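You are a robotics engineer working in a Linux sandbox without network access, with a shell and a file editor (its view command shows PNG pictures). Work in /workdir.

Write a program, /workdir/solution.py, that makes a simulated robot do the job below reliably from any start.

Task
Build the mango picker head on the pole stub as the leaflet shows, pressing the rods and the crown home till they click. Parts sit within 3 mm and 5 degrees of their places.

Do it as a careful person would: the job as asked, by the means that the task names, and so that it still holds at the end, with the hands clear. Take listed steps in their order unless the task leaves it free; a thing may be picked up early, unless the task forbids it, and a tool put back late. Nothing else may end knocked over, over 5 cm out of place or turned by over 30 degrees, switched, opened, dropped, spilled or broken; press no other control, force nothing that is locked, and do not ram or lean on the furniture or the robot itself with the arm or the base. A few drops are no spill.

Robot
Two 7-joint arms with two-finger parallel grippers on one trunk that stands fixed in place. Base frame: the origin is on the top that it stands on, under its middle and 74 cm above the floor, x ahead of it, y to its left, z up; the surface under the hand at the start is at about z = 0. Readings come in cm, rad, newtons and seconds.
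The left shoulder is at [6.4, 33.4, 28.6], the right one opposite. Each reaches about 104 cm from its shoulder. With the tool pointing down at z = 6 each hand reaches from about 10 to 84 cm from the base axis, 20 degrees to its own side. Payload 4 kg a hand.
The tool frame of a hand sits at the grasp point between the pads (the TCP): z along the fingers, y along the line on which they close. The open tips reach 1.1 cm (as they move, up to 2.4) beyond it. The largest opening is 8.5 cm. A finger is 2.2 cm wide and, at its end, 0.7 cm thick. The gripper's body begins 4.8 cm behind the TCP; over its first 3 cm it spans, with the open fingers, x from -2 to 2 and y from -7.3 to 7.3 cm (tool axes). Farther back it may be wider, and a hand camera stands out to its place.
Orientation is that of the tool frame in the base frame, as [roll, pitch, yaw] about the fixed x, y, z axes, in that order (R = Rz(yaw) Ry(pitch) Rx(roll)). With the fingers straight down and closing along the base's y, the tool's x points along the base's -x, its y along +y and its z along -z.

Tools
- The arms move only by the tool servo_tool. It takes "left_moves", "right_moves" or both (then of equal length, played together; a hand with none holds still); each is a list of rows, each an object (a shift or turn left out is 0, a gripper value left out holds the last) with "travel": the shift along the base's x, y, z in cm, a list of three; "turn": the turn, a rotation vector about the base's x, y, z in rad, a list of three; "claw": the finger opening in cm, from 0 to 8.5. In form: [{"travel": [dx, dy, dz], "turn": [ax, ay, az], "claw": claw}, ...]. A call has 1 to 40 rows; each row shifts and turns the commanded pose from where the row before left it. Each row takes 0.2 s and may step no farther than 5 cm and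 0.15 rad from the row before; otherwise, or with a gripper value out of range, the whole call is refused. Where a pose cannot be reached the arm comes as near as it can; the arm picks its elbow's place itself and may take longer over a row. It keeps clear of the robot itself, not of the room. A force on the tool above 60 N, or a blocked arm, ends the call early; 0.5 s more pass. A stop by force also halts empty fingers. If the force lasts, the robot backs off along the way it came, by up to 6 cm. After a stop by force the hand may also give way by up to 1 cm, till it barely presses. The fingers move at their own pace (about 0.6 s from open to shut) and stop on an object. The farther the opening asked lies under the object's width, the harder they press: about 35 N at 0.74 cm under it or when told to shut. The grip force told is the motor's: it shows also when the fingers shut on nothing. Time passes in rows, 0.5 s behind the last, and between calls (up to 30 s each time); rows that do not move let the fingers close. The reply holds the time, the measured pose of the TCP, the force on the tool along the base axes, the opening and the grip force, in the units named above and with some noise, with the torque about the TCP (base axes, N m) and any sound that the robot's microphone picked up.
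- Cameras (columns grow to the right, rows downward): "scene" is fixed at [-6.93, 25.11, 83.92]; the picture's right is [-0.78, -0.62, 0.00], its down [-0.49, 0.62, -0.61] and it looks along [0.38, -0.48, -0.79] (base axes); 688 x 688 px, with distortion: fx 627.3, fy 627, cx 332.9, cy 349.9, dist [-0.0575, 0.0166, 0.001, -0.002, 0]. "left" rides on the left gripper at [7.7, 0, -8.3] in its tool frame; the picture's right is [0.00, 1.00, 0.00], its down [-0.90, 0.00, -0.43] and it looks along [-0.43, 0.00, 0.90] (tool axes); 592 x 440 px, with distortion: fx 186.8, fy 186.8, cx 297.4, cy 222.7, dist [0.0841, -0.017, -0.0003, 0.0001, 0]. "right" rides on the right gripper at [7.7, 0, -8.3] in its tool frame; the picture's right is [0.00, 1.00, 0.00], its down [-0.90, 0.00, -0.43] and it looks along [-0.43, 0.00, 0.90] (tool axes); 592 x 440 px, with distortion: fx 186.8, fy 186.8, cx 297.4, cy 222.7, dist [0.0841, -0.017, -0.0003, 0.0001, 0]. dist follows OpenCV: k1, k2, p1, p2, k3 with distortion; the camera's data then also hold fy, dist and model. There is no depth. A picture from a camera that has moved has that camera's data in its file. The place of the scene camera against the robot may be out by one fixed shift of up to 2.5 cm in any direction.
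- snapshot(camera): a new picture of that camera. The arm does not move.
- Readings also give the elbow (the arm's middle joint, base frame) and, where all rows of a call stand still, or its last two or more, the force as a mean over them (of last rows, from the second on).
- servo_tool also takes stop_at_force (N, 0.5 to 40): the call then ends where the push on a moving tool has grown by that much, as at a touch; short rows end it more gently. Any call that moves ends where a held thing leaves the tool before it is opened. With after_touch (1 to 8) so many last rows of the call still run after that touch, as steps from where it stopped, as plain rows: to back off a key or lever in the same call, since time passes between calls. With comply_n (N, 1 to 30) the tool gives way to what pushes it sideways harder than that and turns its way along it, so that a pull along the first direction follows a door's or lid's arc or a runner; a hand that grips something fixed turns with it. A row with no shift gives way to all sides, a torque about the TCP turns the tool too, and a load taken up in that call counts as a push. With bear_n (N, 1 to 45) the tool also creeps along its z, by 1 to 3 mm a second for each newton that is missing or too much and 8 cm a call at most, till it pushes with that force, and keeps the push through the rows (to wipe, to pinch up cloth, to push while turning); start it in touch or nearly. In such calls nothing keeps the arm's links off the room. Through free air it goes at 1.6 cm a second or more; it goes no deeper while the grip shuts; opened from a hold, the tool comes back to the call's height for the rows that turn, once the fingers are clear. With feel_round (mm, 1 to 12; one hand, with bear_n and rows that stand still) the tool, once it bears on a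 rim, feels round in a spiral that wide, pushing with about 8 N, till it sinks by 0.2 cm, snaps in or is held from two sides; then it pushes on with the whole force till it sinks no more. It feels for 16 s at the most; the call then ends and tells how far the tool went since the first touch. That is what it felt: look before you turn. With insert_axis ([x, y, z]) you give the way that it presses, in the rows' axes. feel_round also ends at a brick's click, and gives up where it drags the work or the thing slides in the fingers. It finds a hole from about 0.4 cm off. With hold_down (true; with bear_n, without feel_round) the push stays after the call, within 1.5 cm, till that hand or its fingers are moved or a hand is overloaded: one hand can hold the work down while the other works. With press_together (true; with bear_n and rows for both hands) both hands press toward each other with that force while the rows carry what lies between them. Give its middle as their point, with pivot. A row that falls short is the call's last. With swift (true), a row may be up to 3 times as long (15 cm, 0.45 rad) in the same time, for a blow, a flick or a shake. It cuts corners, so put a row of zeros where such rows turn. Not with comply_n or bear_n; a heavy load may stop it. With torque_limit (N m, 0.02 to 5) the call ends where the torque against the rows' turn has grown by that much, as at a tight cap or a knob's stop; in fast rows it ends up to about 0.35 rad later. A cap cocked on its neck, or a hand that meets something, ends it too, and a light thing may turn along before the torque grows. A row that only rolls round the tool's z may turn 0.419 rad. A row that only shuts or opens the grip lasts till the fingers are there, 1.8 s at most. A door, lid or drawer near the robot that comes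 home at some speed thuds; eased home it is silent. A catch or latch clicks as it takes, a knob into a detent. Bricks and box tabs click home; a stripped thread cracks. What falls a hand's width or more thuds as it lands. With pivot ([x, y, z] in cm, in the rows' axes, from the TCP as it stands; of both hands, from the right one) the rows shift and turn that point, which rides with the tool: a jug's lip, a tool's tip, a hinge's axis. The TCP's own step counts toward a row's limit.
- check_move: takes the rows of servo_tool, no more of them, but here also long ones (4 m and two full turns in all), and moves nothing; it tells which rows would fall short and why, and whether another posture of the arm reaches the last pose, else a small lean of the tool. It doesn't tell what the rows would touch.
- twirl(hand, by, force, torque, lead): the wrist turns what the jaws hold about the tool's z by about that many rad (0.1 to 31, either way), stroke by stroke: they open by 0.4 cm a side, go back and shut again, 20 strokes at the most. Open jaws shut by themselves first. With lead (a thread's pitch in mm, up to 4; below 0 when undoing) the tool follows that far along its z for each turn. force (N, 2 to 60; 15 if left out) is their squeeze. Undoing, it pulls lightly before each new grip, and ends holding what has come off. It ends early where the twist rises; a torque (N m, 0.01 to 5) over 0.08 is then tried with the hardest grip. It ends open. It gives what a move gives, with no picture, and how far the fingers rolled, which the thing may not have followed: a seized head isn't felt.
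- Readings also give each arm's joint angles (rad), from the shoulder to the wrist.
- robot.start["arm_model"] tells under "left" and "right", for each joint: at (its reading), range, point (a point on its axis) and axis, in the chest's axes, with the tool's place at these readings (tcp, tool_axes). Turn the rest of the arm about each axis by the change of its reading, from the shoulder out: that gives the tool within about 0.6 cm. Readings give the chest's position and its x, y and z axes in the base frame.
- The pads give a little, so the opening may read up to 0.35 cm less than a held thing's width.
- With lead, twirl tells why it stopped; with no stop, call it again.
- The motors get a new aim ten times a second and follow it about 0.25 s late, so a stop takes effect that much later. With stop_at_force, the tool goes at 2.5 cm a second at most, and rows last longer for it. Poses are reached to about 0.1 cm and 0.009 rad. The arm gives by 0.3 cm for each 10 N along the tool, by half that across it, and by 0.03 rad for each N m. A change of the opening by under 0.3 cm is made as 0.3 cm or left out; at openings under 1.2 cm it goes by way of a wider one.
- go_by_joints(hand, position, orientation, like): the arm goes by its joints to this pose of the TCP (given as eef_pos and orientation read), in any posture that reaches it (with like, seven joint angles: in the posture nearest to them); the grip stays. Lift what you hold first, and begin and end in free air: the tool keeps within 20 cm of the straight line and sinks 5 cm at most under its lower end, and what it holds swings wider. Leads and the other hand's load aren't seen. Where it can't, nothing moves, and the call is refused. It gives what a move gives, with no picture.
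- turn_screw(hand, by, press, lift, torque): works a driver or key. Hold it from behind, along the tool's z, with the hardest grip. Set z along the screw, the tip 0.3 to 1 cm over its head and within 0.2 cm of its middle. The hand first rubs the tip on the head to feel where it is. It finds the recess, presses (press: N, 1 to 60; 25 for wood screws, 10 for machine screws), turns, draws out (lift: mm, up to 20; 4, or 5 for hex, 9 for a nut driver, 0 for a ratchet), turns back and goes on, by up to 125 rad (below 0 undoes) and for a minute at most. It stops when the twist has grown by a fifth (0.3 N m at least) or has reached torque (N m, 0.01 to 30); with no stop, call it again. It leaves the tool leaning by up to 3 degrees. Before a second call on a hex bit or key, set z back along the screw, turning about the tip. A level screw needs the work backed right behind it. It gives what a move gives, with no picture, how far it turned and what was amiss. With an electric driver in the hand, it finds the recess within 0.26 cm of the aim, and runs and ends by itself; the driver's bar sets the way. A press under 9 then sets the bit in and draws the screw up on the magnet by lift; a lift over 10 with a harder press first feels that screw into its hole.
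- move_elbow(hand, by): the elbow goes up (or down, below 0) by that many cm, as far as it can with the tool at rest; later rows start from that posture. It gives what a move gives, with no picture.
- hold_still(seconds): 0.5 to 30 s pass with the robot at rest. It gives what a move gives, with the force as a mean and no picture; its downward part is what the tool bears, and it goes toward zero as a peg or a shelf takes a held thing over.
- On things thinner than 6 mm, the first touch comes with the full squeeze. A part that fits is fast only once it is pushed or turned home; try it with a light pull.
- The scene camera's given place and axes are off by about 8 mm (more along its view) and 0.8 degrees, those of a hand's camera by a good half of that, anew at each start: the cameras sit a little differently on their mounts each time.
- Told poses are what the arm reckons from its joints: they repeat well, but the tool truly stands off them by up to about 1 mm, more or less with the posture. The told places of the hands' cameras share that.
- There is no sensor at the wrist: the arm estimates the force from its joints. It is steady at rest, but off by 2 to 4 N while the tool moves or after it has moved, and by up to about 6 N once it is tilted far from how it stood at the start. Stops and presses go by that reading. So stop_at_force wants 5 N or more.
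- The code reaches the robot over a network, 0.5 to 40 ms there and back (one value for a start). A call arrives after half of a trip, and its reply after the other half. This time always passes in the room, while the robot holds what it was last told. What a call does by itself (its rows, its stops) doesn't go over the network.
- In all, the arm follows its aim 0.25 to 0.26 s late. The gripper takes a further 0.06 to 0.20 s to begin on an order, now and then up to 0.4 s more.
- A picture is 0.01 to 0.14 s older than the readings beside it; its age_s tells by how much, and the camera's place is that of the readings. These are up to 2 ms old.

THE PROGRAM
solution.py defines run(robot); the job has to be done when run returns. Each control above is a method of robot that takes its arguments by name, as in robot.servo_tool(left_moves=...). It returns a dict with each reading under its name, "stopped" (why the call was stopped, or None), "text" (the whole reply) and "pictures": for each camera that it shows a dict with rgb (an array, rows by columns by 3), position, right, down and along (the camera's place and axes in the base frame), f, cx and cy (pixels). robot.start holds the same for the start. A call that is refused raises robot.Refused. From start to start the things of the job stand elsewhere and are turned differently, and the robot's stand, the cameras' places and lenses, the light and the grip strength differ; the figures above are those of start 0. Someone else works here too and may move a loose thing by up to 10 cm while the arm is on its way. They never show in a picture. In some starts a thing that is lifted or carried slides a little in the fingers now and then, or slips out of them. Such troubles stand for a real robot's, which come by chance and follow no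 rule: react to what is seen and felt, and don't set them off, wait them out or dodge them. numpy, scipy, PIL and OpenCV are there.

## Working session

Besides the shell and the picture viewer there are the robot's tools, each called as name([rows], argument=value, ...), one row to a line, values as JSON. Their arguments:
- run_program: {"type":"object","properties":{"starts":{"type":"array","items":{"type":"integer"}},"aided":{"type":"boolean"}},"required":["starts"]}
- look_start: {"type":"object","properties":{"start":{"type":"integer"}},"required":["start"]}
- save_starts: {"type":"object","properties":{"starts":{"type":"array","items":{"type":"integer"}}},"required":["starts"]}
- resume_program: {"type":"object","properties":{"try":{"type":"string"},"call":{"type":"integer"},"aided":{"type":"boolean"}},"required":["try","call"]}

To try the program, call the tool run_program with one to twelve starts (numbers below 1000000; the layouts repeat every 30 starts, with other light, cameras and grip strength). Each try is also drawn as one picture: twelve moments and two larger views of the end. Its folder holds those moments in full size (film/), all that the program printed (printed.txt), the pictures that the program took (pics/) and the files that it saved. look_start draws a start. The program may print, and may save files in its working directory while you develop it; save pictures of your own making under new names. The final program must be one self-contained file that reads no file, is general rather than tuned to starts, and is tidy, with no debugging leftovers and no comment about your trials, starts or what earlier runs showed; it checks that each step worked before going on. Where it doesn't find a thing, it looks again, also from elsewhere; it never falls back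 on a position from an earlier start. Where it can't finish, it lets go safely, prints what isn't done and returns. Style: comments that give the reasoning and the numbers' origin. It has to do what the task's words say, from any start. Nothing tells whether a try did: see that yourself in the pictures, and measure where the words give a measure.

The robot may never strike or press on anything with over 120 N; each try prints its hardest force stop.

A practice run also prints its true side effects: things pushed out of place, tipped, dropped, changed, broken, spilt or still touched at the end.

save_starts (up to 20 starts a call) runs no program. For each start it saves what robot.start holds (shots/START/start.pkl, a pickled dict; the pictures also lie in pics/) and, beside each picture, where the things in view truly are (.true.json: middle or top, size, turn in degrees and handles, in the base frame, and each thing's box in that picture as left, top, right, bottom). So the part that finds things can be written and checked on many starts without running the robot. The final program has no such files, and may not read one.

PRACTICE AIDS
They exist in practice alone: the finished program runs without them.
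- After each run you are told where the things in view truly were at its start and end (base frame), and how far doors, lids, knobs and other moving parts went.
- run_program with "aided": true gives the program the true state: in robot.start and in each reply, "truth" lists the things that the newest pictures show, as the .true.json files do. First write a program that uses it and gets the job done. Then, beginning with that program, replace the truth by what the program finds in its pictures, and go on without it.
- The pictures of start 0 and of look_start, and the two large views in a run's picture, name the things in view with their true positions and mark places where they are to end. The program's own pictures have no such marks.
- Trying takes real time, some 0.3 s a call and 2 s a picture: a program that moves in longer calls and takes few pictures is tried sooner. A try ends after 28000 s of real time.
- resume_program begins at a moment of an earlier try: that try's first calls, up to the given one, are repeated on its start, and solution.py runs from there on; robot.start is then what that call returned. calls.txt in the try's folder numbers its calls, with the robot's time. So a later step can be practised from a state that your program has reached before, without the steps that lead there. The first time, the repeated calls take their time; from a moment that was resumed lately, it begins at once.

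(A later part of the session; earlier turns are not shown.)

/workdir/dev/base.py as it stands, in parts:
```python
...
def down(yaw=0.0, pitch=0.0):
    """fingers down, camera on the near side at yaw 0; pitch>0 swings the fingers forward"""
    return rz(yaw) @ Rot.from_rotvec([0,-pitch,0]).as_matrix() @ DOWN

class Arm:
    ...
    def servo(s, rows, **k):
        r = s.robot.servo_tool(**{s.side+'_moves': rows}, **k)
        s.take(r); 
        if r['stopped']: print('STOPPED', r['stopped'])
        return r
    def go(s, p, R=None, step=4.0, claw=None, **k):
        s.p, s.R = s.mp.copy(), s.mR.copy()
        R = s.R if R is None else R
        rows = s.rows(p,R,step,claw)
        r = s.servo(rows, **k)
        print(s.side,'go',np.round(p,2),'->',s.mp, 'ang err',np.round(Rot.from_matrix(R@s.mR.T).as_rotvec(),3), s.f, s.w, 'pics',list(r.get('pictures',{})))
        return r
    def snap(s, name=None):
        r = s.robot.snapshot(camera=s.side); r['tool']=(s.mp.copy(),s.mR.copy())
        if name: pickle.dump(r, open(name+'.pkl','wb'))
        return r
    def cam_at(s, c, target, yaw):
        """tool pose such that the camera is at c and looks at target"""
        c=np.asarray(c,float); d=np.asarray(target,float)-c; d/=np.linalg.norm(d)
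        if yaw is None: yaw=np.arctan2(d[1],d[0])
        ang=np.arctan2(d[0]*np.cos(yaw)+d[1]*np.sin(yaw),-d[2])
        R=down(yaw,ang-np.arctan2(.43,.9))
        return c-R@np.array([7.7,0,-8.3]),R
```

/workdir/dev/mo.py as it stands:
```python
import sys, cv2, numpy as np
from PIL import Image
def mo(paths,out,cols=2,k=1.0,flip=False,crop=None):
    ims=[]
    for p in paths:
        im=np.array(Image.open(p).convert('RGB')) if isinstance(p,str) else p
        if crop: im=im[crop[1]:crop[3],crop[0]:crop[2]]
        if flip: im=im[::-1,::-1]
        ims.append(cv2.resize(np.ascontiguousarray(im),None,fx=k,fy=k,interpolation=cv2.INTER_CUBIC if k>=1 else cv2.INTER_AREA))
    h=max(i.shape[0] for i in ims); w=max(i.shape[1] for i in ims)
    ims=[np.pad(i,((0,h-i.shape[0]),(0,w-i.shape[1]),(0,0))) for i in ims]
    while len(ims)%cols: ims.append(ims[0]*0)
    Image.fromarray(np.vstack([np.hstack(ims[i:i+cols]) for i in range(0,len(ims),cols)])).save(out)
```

run_program(starts=[0])

```text
start 0: the program ran to its end; ended at 121 s after 115 calls; force stops 0; side effects: none; picture: runs/006_start0/film.png
truly, at the start (base frame, cm): picker hub middle [48.5, -9.4, 3.0], turned 73.0 degrees; fruit cushion middle [15.4, 9.8, 1.6], turned 128.0 degrees; basket rod middle [22.0, -22.6, 6.3], turned -76.0 degrees; basket rod middle [23.3, -27.4, 6.3], turned -76.0 degrees; basket rod middle [24.5, -32.3, 6.3], turned -76.0 degrees; basket rod middle [27.4, -21.2, 6.3], turned -76.0 degrees; basket rod middle [28.6, -26.0, 6.3], turned -76.0 degrees; basket rod middle [29.9, -30.9, 6.3], turned -76.0 degrees; finger crown middle [20.3, -3.8, 3.5], turned 27.0 degrees; leaflet middle [68.0, -7.1, 13.3], turned -90.0 degrees; rod block middle [26.0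, -26.7, 1.7], turned -76.0 degrees
truly, at the end (base frame, cm): picker hub middle [48.5, -9.4, 3.0], turned 73.0 degrees; fruit cushion middle [15.4, 9.8, 1.6], turned 128.0 degrees; basket rod middle [22.0, -22.6, 6.3], turned -76.0 degrees; basket rod middle [23.3, -27.4, 6.3], turned -76.0 degrees; basket rod middle [24.5, -32.3, 6.3], turned -76.0 degrees; basket rod middle [27.4, -21.2, 6.3], turned -76.0 degrees; basket rod middle [28.6, -26.0, 6.3], turned -76.0 degrees; basket rod middle [29.9, -30.9, 6.3], turned -76.0 degrees; finger crown middle [12.2, -3.8, 3.5], turned 26.0 degrees; rod block middle [26.0, -26.7, 1.7], turned -76.0 degrees
.98] ang err [0.002 0.005 0.   ] [-0.3  1.1  0.8] 8.51 pics []
left go [20.3  -1.04  9.99] -> [20.2  -1.01  9.86] ang err [ 0.001 -0.01   0.   ] [0.2 0.7 2.1] 8.51 pics []
left go [20.2  -1.01 20.  ] -> [20.23 -1.08 20.09] ang err [-0.     0.002  0.001] [0.4 1.6 0.2] 8.51 pics []
left go [20.3  -3.79 20.  ] -> [20.34 -3.77 20.05] ang err [-0.002  0.    -0.002] [0.1 0.3 1. ] 8.51 pics []
left go [20.3  -3.79 10.55] -> [20.34 -3.75 10.46] ang err [-0.    -0.    -0.002] [-1.3  0.7  1.8] 8.51 pics []
left go [20.34 -3.75 20.  ] -> [20.34 -3.78 20.11] ang err [ 0.002  0.002 -0.   ] [ 0.7 -0.8  0.7] 8.51 pics []
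left go [18.77  9.8  20.  ] -> [18.83  9.74 19.86] ang err [ 0.001 -0.006 -0.   ] [ 0.3 -0.5  1.9] 8.51 pics []
left go [18.77  9.8   8.19] -> [18.69  9.82  8.24] ang err [-0.003 -0.001  0.005] [ 0.2 -0.2  2.6] 8.51 pics []
left go [18.69  9.82 20.  ] -> [18.74  9.77 20.02] ang err [ 0.005  0.009 -0.002] [ 0.6 -0.5  0.3] 8.51 pics []
left go [15.41  9.81 20.  ] -> [15.37  9.8  20.  ] ang err [-0.002  0.002  0.003] [ 1.4 -0.1  0.1] 8.51 pics []
left go [15.41  9.81  9.05] -> [15.4   9.81  9.06] ang err [-0.004  0.001 -0.001] [-0.4  1.   1.5] 8.51 pics []
left go [15.4   9.81 20.  ] -> [15.38  9.81 19.96] ang err [ 0.001  0.001 -0.   ] [-0.1 -0.3 -0.1] 8.51 pics []
left go [14.9  10.31 20.  ] -> [14.95 10.34 20.  ] ang err [ 0.002  0.004 -0.005] [-0.5 -0.5  1.3] 8.51 pics []
left go [14.9  10.31  9.01] -> [14.98 10.13  9.17] ang err [-0.008 -0.005  0.002] [-0.3 -0.7  1.3] 8.51 pics []
left go [14.98 10.13 20.  ] -> [14.91 10.32 19.88] ang err [ 0.007 -0.     0.001] [ 0.6 -0.5  0.1] 8.51 pics []
left go [15.4   8.41 20.  ] -> [15.39  8.38 19.95] ang err [ 0.001 -0.002  0.   ] [0.5 0.2 1.1] 8.51 pics []
left go [15.4   8.41  8.91] -> [15.37  8.4   8.94] ang err [ 0.001  0.002 -0.002] [ 0.7 -0.7  1.1] 8.51 pics []
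left go [15.37  8.4  20.  ] -> [15.4   8.42 20.02] ang err [0.005 0.    0.   ] [ 0.3 -0.4  1.1] 8.51 pics []
left go [15.4  12.56 20.  ] -> [15.42 12.16 20.08] ang err [-0.058  0.004 -0.003] [ 0.1 -0.1  0.2] 8.51 pics []
left go [15.4  12.56  8.49] -> [15.46 12.15 19.94] ang err [-0.058  0.004 -0.001] [-0.1  0.8  1.1] 8.51 pics []
left go [15.46 12.15 20.  ] -> [15.45 12.15 19.94] ang err [0. 0. 0.] [-0.1  0.8  1.3] 8.51 pics []
left go [15.4   9.81 20.  ] -> [15.37  9.77 20.11] ang err [-0.003 -0.002  0.004] [-0.4  0.7  1.6] 8.51 pics []
left go [15.4   9.81  9.05] -> [15.43  9.8   9.02] ang err [ 0.003  0.002 -0.005] [-0.3  1.8  1. ] 8.51 pics []
```

```bash
cd /workdir; head -45 runs/006_start0/printed.txt | cut -c1-900; python -c "
import sys,glob; sys.path.insert(0,'dev')
from mo import mo
f=sorted(glob.glob('runs/006_start0/pics/*left.png'))[1:]
mo(f,'dev/a.png',6,1.6,True,(195,120,400,320))
"
```

```text
left hand would fall short: row 1 (row 1: joint 6 at its end (1 is at the shoulder); short by 51.3 cm and 0.0 rad; no clear posture reaches the last pose from here)
{'stopped': None, 'text': 'every row is in reach', 'every row is in reach': '', 'pictures': {}}
every row is in reach
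left hand would fall short: row 1, 2, 3 (row 1: joint 6, 7 at its end (1 is at the shoulder); short by 0.1 cm and 0.314 rad; another posture of the arm reaches the last pose)
0 [45.7  -4.87 37.85] [-3.142, 0.0, -3.141] [ 0.1  0.  -0.1]
0 [45.7  -4.87 37.85] [-3.142, 0.0, -3.141] [-0.1 -0.1  0.1]
0.05 [45.7  -4.87 37.85] [-3.142, 0.0, -3.141] [ 0.   0.1 -0.1]
0.05 [45.87 -4.87 37.84] [-3.142, -0.002, -3.141] [-1.  -0.6  0.8]
0.05 [45.86 -4.88 37.83] [-3.142, 0.0, -3.141] [-1.1 -0.6  0.6]
0.05 [45.86 -4.88 37.84] [-3.142, 0.0, -3.141] [-0.9 -0.7  0.6]
0.1 [45.99 -4.91 37.83] [-3.14, 0.0, -3.141] [-1.9 -0.3 -0.1]
0.1 [46.07 -4.81 37.85] [-3.14, 0.0, -3.141] [-1.9 -0.3 -0.4]
-0.1 [46.   -4.89 37.81] [-3.142, -0.002, -3.141] [-1.1 -0.2 -0.4]
-0.1 [45.95 -4.82 37.79] [-3.142, 0.0, -3.141] [-0.1 -0.3  0.5]
-0.1 [45.85 -4.9  37.81] [-3.142, 0.0, -3.141] [ 0.1 -0.5  0. ]
-0.1 [45.69 -4.87 37.84] [-3.14, 0.0, -3.141] [ 0.4 -0.1  0.8]
0 [45.7  -4.86 37.83] [-3.142, 0.0, -3.141] [ 0.3 -0.2  0.5]
1 [46.68 -4.87 37.88] [-3.14, -0.002, -3.141] [-1.1  0.2  1.6]
-1 [45.66 -4.85 37.81] [-3.142, 0.0, -3.141] [ 0.2 -0.4  1.1]
t: 10.9
left_eef_pos: [45.66, -4.85, 37.81]
left_orientation: [-3.142, 0.0, -3.141]
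left_contact_force: [0.2, -0.4, 1.1]
left_torque: [0.1, 0.16, -0.1]
left_grip_width: 8.51
left_finger_force: 0.1
left_joint angles: [0.778, 0.602, 0.049, 0.792, -0.03, 1.747, 2.398]
left_elbow: [23.4, 16.61, 63.21]
right_eef_pos: [39.67, -48.57, 36.63]
right_orientation: [3.142, 0.0, -3.14]
right_contact_force: [-0.1, 0.1, 0.0]
right_torque: [-0.01, -0.02, 0.0]
right_grip_width: 8.51
right_finger_force: 0.1
right_joint angles: [0.157, 0.15, 0.71, 1.536, -0.098, 1.492, -2.585]
right_elbow: [12.7, -32.6, 70.11]
left joints allow a turn about the tool's z of: [0.698, -5.934]
chest position: [0.01, 0.02, 28.58]
chest axes: [[1.0, 0.0, 0.0], [0.0, 1.0, 0.0], [0.0, 0.0, 1.0]]
['stopped', 'text', 't', 'left_eef_pos', 'left_orientation', 'left_contact_force', 'left_torque', 'left_grip_width', 'left_finger_force', 'left_joint angles', 'left_elbow', 'right_eef_pos', 'right_orientation', 'right_contact_force', 'right_torque', 'right_grip_width', 'right_finger_force', 'right_joint angles', 'right_elbow', "left joints allow a turn about the tool's z of", 'chest position', 'chest axes', 'pictures']
left go [45.66 -4.85 20.  ] -> [45.66 -4.85 20.08] ang err [ 0.    -0.002 -0.   ] [-1.1  0.4  2.3] 8.51 pics []
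left go [37.97 -5.3  20.  ] -> [38.05 -5.28 19.97] ang err [0.001 0.003 0.001] [ 0.  -0.3  2.1] 8.51 pics []
left go [37.97 -5.3  11.19] -> [37.91 -5.37 11.15] ang err [ 0.001 -0.001  0.001] [ 0.  -0.4  3.1] 8.51 pics []
left go [37.91 -5.37 20.  ] -> [37.9  -5.33 20.07] ang err [ 0.002  0.004 -0.001] [ 0.4 -0.8  0.7] 8.51 pics []
left go [34.59 -5.3  20.  ] -> [34.63 -5.27 19.96] ang err [-0.004 -0.004 -0.006] [ 0.  -0.8 -0.1] 8.51 pics []
```

View /workdir/dev/a.png

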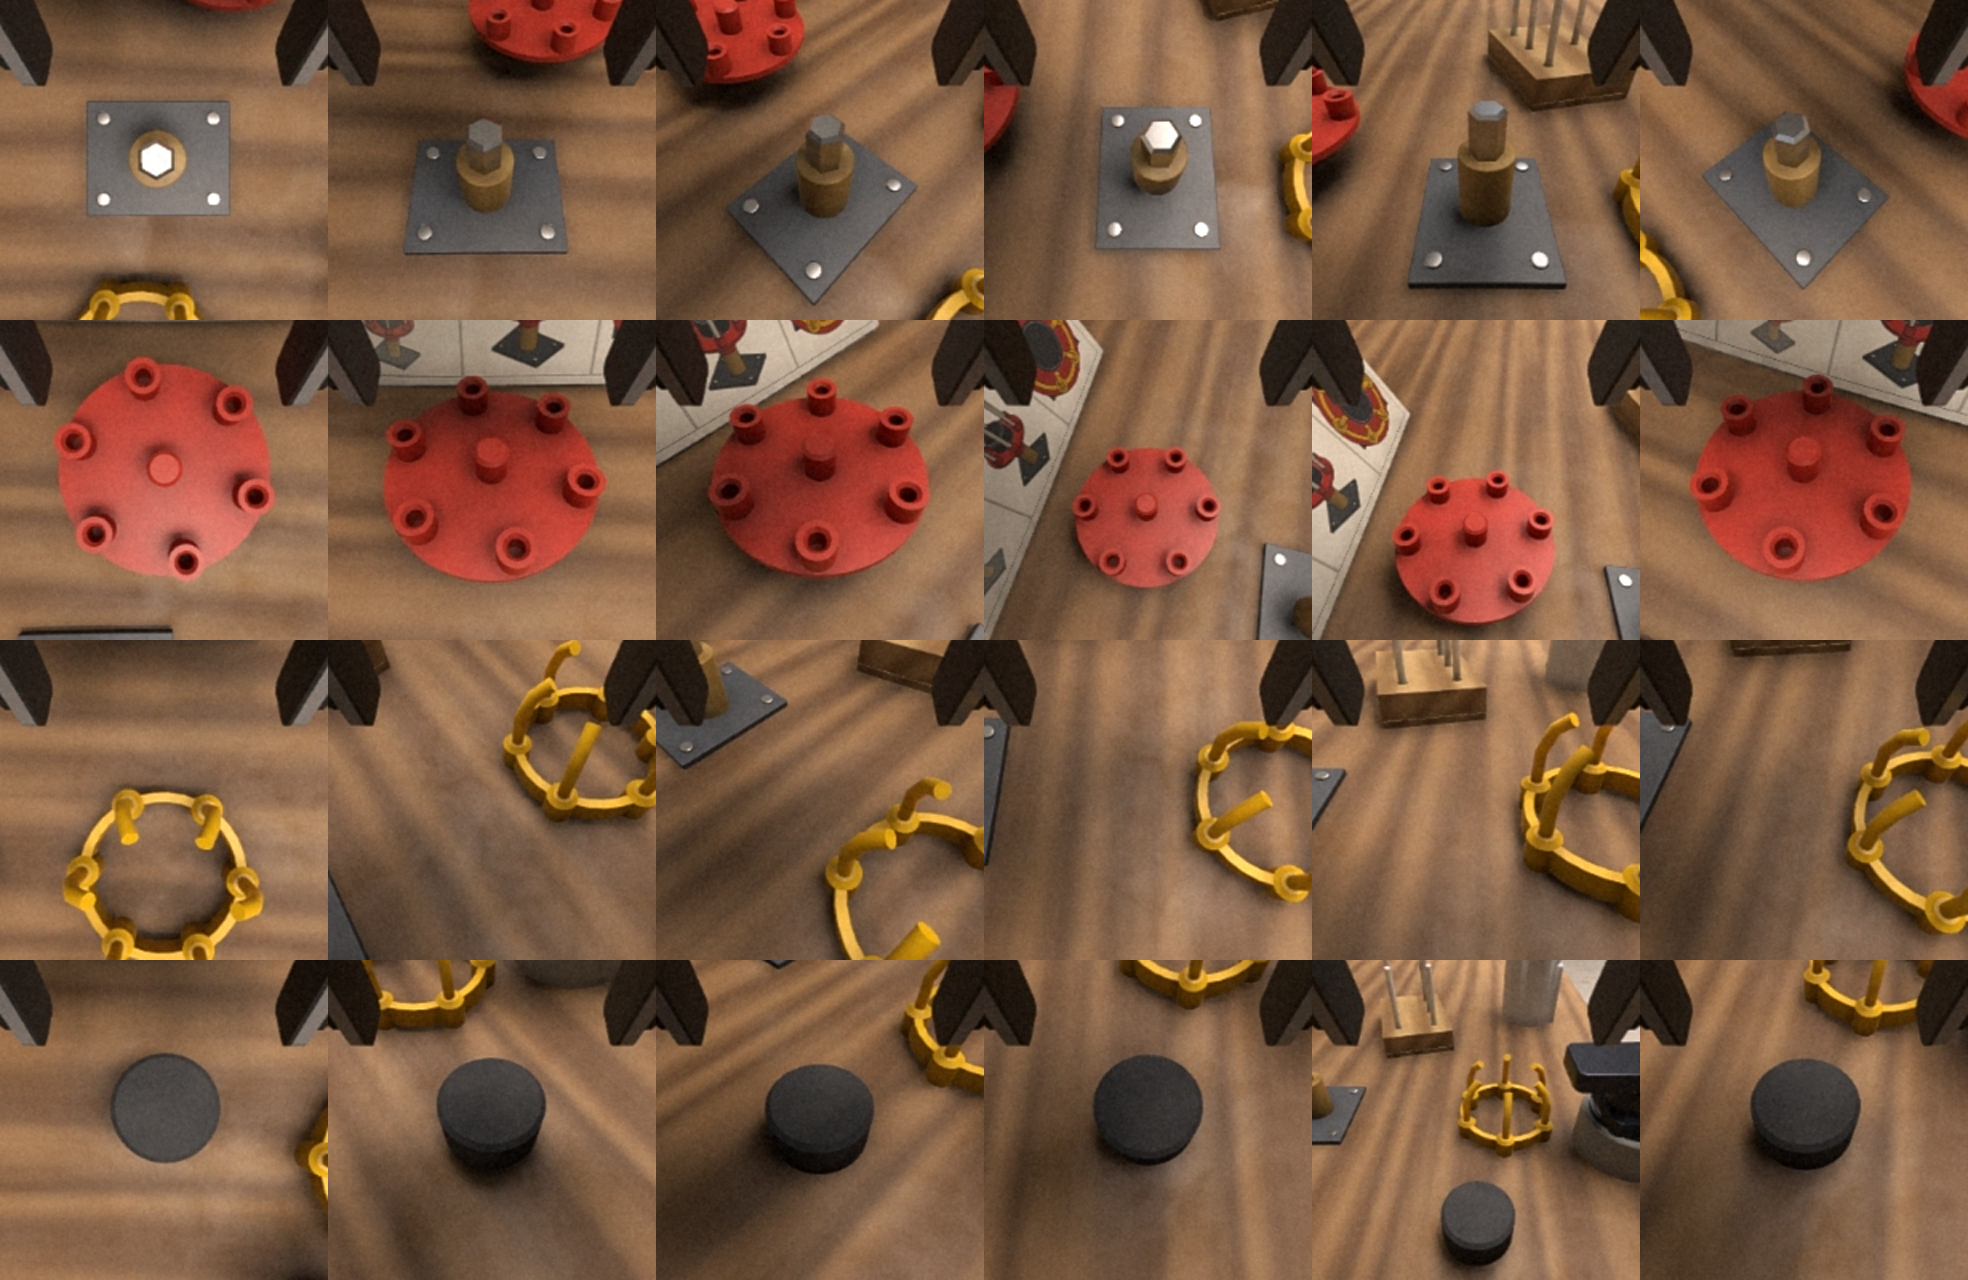

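```bash
cd /workdir; python -c "
import sys,glob; sys.path.insert(0,'dev')
from mo import mo
f=sorted(glob.glob('runs/006_start0/pics/*left.png'))[1:]
from PIL import Image
import numpy as np
A=lambda i,b: np.array(Image.open(f[i]))[b[1]:b[3],b[0]:b[2]]
mo([A(4,(235,160,355,320)),A(16,(140,130,300,310)),A(14,(120,190,300,380)),A(7,(210,130,390,300))],'dev/a.png',4,2.8,True)
"
cat > dev/tri.py <<'E'
import pickle,glob,numpy as np,cv2
def load(p): return pickle.load(open(p,'rb'))
E
```

```text
(no output)
```

View /workdir/dev/a.png

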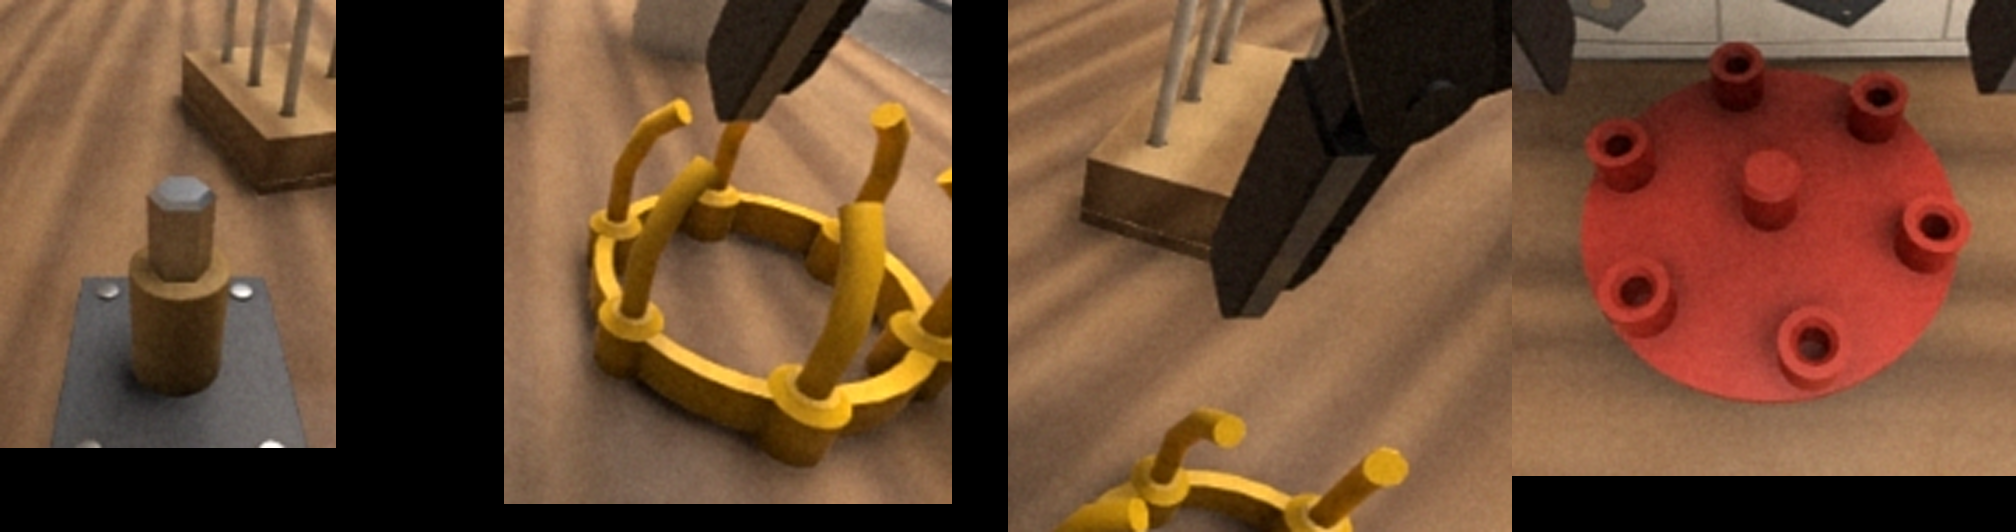

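```bash
cd /workdir; cat > dev/e3.py <<'E'
def T(r,name):
    return [t for t in r['truth'] if t['name']==name]
def run(robot):
    L=Arm(robot,'left'); Rr=Arm(robot,'right')
    p,R=Rr.cam_at([36,-23,30],[36,0,30],None)
    Rr.go([38,-45,36],down(0.8,0.5)); Rr.go(p,R)
    def show(name,c):
        L.go([L.mp[0],L.mp[1],28]); L.go([36,0,33],down()); L.go(np.array([36,-4,30])-c,down()); Rr.snap(name+'_side'); L.snap(name+'_inhand')
        Rx=Rot.from_rotvec([-0.9,0,0]).as_matrix()
        L.go(np.array([36,-6,30])-Rx@c,Rx@down()); Rr.snap(name+'_under')
        L.go([36,0,33],down())
    def grip(w):
        r=L.servo([{'claw':w}]); print('grip',L.w,r['left_finger_force'],L.f)
    # hub
    L.go([48.5,-9.4,14],down(),claw=3.2); r=L.snap('hub_hover'); h=T(r,'picker hub')[0]['centre']; print(h)
    L.go([h[0],h[1],7.0],down(),stop_at_force=8); L.snap('hub_pre'); grip(0)
    show('hub',np.array([0,0,-3.5]))
    L.go([h[0],h[1],12],down()); L.go([h[0],h[1],6.5],down(),stop_at_force=6); print(L.r['text'][:300]); grip(3.2); L.go([h[0],h[1],20])
    # cushion
    L.go([15.4,9.8,20],down(),claw=8.5);L.go([15.4,9.8,9],down()); r=L.snap(); h=T(r,'fruit cushion')[0]['centre']; print(h)
    L.go([h[0],h[1],2.6],down(),stop_at_force=8); L.snap('cush_pre'); grip(5.3)
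    show('cush',np.array([0,0,-1.0]))
    L.go([h[0],h[1],12],down()); L.go([h[0],h[1],2.2],down(),stop_at_force=6); grip(8.5); L.go([h[0],h[1],20])
    # crown
    L.go([20.3,-3.8,20],down(),claw=3);L.go([20.3,-3.8,12],down()); robot.hold_still(seconds=3); r=L.snap(); t=T(r,'finger crown')[0]; h=t['centre']; print(t)
    a=np.radians(t['yaw']-90)
    a=np.radians(t['yaw']+90-60)
    g=np.array(h[:2])+4.8*np.array([np.cos(a),np.sin(a)]); Rg=down(a-np.pi/2)
    L.go([g[0],g[1],13],Rg); L.snap('crown_hover'); L.go([g[0],g[1],2.8],Rg,stop_at_force=8); L.snap('crown_pre'); grip(0)
    show('crown',np.array([0,-4.8,0.0]))
    L.go([g[0],g[1],13],Rg); L.go([g[0],g[1],2.4],Rg,stop_at_force=6); grip(3); L.go([g[0],g[1],20])
    for w in (8.5,4,2,0):
        L.go([36,-4,28],down(np.pi/2),claw=w); grip(w); Rr.snap(f'grip{w}'); L.snap(f'own{w}')
    L.go([36,-2,28],down(0),claw=3); Rr.snap('gripside')
E
cat dev/base.py dev/e3.py > solution.py
```

```text
(no output)
```

run_program(starts=[0], aided=true)

```text
start 0: the program ran to its end; ended at 101 s after 76 calls; force stops 0; side effects: none; picture: runs/007_start0/film.png
truly, at the start (base frame, cm): picker hub middle [48.5, -9.4, 3.0], turned 73.0 degrees; fruit cushion middle [15.4, 9.8, 1.6], turned 128.0 degrees; basket rod middle [22.0, -22.6, 6.3], turned -76.0 degrees; basket rod middle [23.3, -27.4, 6.3], turned -76.0 degrees; basket rod middle [24.5, -32.3, 6.3], turned -76.0 degrees; basket rod middle [27.4, -21.2, 6.3], turned -76.0 degrees; basket rod middle [28.6, -26.0, 6.3], turned -76.0 degrees; basket rod middle [29.9, -30.9, 6.3], turned -76.0 degrees; finger crown middle [20.3, -3.8, 3.5], turned 27.0 degrees; leaflet middle [68.0, -7.1, 13.3], turned -90.0 degrees; rod block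 middle [26.0, -26.7, 1.7], turned -76.0 degrees
truly, at the end (base frame, cm): picker hub middle [48.5, -9.4, 3.0], turned 74.0 degrees; fruit cushion middle [15.5, 9.7, 1.6], turned 129.0 degrees; basket rod middle [22.0, -22.6, 6.3], turned -76.0 degrees; basket rod middle [23.3, -27.4, 6.3], turned -76.0 degrees; basket rod middle [24.5, -32.3, 6.3], turned -76.0 degrees; basket rod middle [27.4, -21.2, 6.3], turned -76.0 degrees; basket rod middle [28.6, -26.0, 6.3], turned -76.0 degrees; basket rod middle [29.9, -30.9, 6.3], turned -76.0 degrees; finger crown middle [21.9, -1.3, 3.5], turned 26.0 degrees; rod block middle [26.0, -26.7, 1.7], turned -76.0 degrees; leaflet middle [68.0, -7.1, 13.3], turned -90.0 degrees
9 19.95] ang err [0.002 0.003 0.   ] [0.3 0.3 0.2] 8.51 pics []
left go [20.3 -3.8 20. ] -> [20.35 -3.85 19.99] ang err [-0.002 -0.005  0.006] [0.3 0.5 2. ] 3.03 pics []
left go [20.3 -3.8 12. ] -> [20.28 -3.74 12.  ] ang err [-0.002 -0.003 -0.008] [ 0.7 -0.4  1.3] 3.03 pics []
{'name': 'finger crown', 'centre': [20.3, -3.8, 3.5], 'size': [11.5, 10.2, 6.9], 'yaw': 27.0, 'tilt': 0, 'foot_top_z': [0.0, 6.9]}
left go [22.91  0.23 13.  ] -> [22.93  0.22 13.08] ang err [ 0.009 -0.002  0.004] [-0.3 -1.8  1. ] 3.03 pics []
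STOPPED stopped in row 3 (left hand): the force on the tool changed by as much as was asked; the commanded pose now lies on the row's line, as far along as the tool got
left go [22.91  0.23  2.8 ] -> [22.86  0.16  3.98] ang err [-0.005 -0.001 -0.001] [ 0.7 -1.4  1.6] 3.03 pics []
grip 0.0 27.6 [0.4 0.  8.1]
left go [22.96  0.15 28.  ] -> [22.92  0.24 27.66] ang err [ 0.001 -0.003 -0.   ] [ 0.1 -0.7  0.2] 0.0 pics []
left go [36  0 33] -> [35.97 -0.06 33.01] ang err [-0.007 -0.002  0.002] [-1.4  0.1  0.8] 0.0 pics []
left go [36.   0.8 30. ] -> [36.01  0.78 30.07] ang err [-0.002  0.007  0.004] [0.4 0.7 0.7] 0.0 pics []
left go [36.   -3.02 26.24] -> [36.03 -2.93 26.19] ang err [ 0.003 -0.011  0.001] [1.  1.  0.9] 0.0 pics []
left go [36  0 33] -> [35.97 -0.05 33.04] ang err [0.007 0.003 0.004] [-0.2 -0.3  0.6] 0.0 pics []
left go [22.91  0.23 13.  ] -> [23.06  0.27 12.96] ang err [-0.001  0.001  0.002] [-0.7 -0.1  2.1] 0.0 pics []
STOPPED stopped in row 3 (left hand): the force on the tool changed by as much as was asked; the commanded pose now lies on the row's line, as far along as the tool got
left go [22.91  0.23  2.4 ] -> [22.85  0.2   3.56] ang err [-0.001  0.001  0.002] [-0.1 -0.7  1.6] 0.0 pics []
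grip 3.0 0.1 [-0.3 -0.6  1.4]
left go [22.91  0.23 20.  ] -> [22.92  0.27 20.01] ang err [0. 0. 0.] [-0.4 -1.   1.2] 3.0 pics []
left go [36 -4 28] -> [36.   -4.1  27.96] ang err [-0.002 -0.004 -0.002] [-1.2  0.5  0.7] 8.51 pics []
grip 8.51 0.0 [-1.3  0.4  0.9]
left go [36 -4 28] -> [35.99 -4.01 28.  ] ang err [0.002 0.001 0.002] [-0.4 -0.5  1.5] 4.0 pics []
grip 4.0 0.0 [-0.4 -0.4  1.7]
left go [36 -4 28] -> [35.99 -4.02 28.01] ang err [ 0.003 -0.001 -0.007] [-0.8 -0.9  1.2] 2.0 pics []
grip 2.0 0.0 [-0.7 -0.9  1.1]
left go [36 -4 28] -> [36.08 -3.96 28.  ] ang err [0.003 0.001 0.002] [-0.7 -0.4  1.3] 0.0 pics []
grip 0.0 28.0 [-0.7 -0.4  1.4]
left go [36 -2 28] -> [35.92 -2.01 28.04] ang err [0.002 0.005 0.002] [ 1.4 -1.5  0.6] 3.0 pics []
```

```bash
cd /workdir; grep -v "go \[" runs/007_start0/printed.txt | cut -c1-300 | head -30; cat >> dev/mo.py <<'E'
import pickle
def pk(p):
    r=pickle.load(open(p,'rb')); return list(r['pictures'].values())[0]['rgb']
E
python -c "
import sys,glob; sys.path.insert(0,'dev')
from mo import *
D='runs/007_start0/'
mo([pk(D+n+'.pkl') for n in 'hub_side hub_under hub_inhand cush_side cush_under cush_inhand crown_hover crown_pre gripside'.split()],'dev/a.png',3,2.2,True,(150,90,450,340))
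"
```

```text
[48.5, -9.4, 3.0]
grip 1.81 34.9 [-0.9 -0.6  2.2]
STOPPED stopped in row 6 (left hand): the arm was blocked (hand on the other arm); the commanded pose is now the measured one
STOPPED stopped in row 2 (left hand): the force on the tool changed by as much as was asked; the commanded pose now lies on the row's line, as far along as the tool got
t: 26.2
left_eef_pos: [48.49, -9.41, 6.89]
left_orientation: [-3.142, -0.002, -3.14]
left_contact_force: [-0.3, 1.2, 2.2]
left_torque: [-0.19, -0.13, 0.04]
left_grip_width: 1.81
left_finger_force: 34.7
left_joint angles: [0.459, 1.038, -0.73, 1.19, 0.679, 1.152, 1.937]
left_elbow: [38.6, 17.7, 50.31
grip 3.18 0.0 [-0.1  1.1  1.5]
[15.4, 9.8, 1.6]
grip 5.55 9.8 [-0.7 -0.4  5.7]
STOPPED stopped in row 3 (left hand): the force on the tool changed by as much as was asked; the commanded pose now lies on the row's line, as far along as the tool got
grip 8.51 0.1 [-0.4  0.6  1. ]
{'name': 'finger crown', 'centre': [20.3, -3.8, 3.5], 'size': [11.5, 10.2, 6.9], 'yaw': 27.0, 'tilt': 0, 'foot_top_z': [0.0, 6.9]}
STOPPED stopped in row 3 (left hand): the force on the tool changed by as much as was asked; the commanded pose now lies on the row's line, as far along as the tool got
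grip 0.0 27.6 [0.4 0.  8.1]
STOPPED stopped in row 3 (left hand): the force on the tool changed by as much as was asked; the commanded pose now lies on the row's line, as far along as the tool got
grip 3.0 0.1 [-0.3 -0.6  1.4]
grip 8.51 0.0 [-1.3  0.4  0.9]
grip 4.0 0.0 [-0.4 -0.4  1.7]
grip 2.0 0.0 [-0.7 -0.9  1.1]
grip 0.0 28.0 [-0.7 -0.4  1.4]
```

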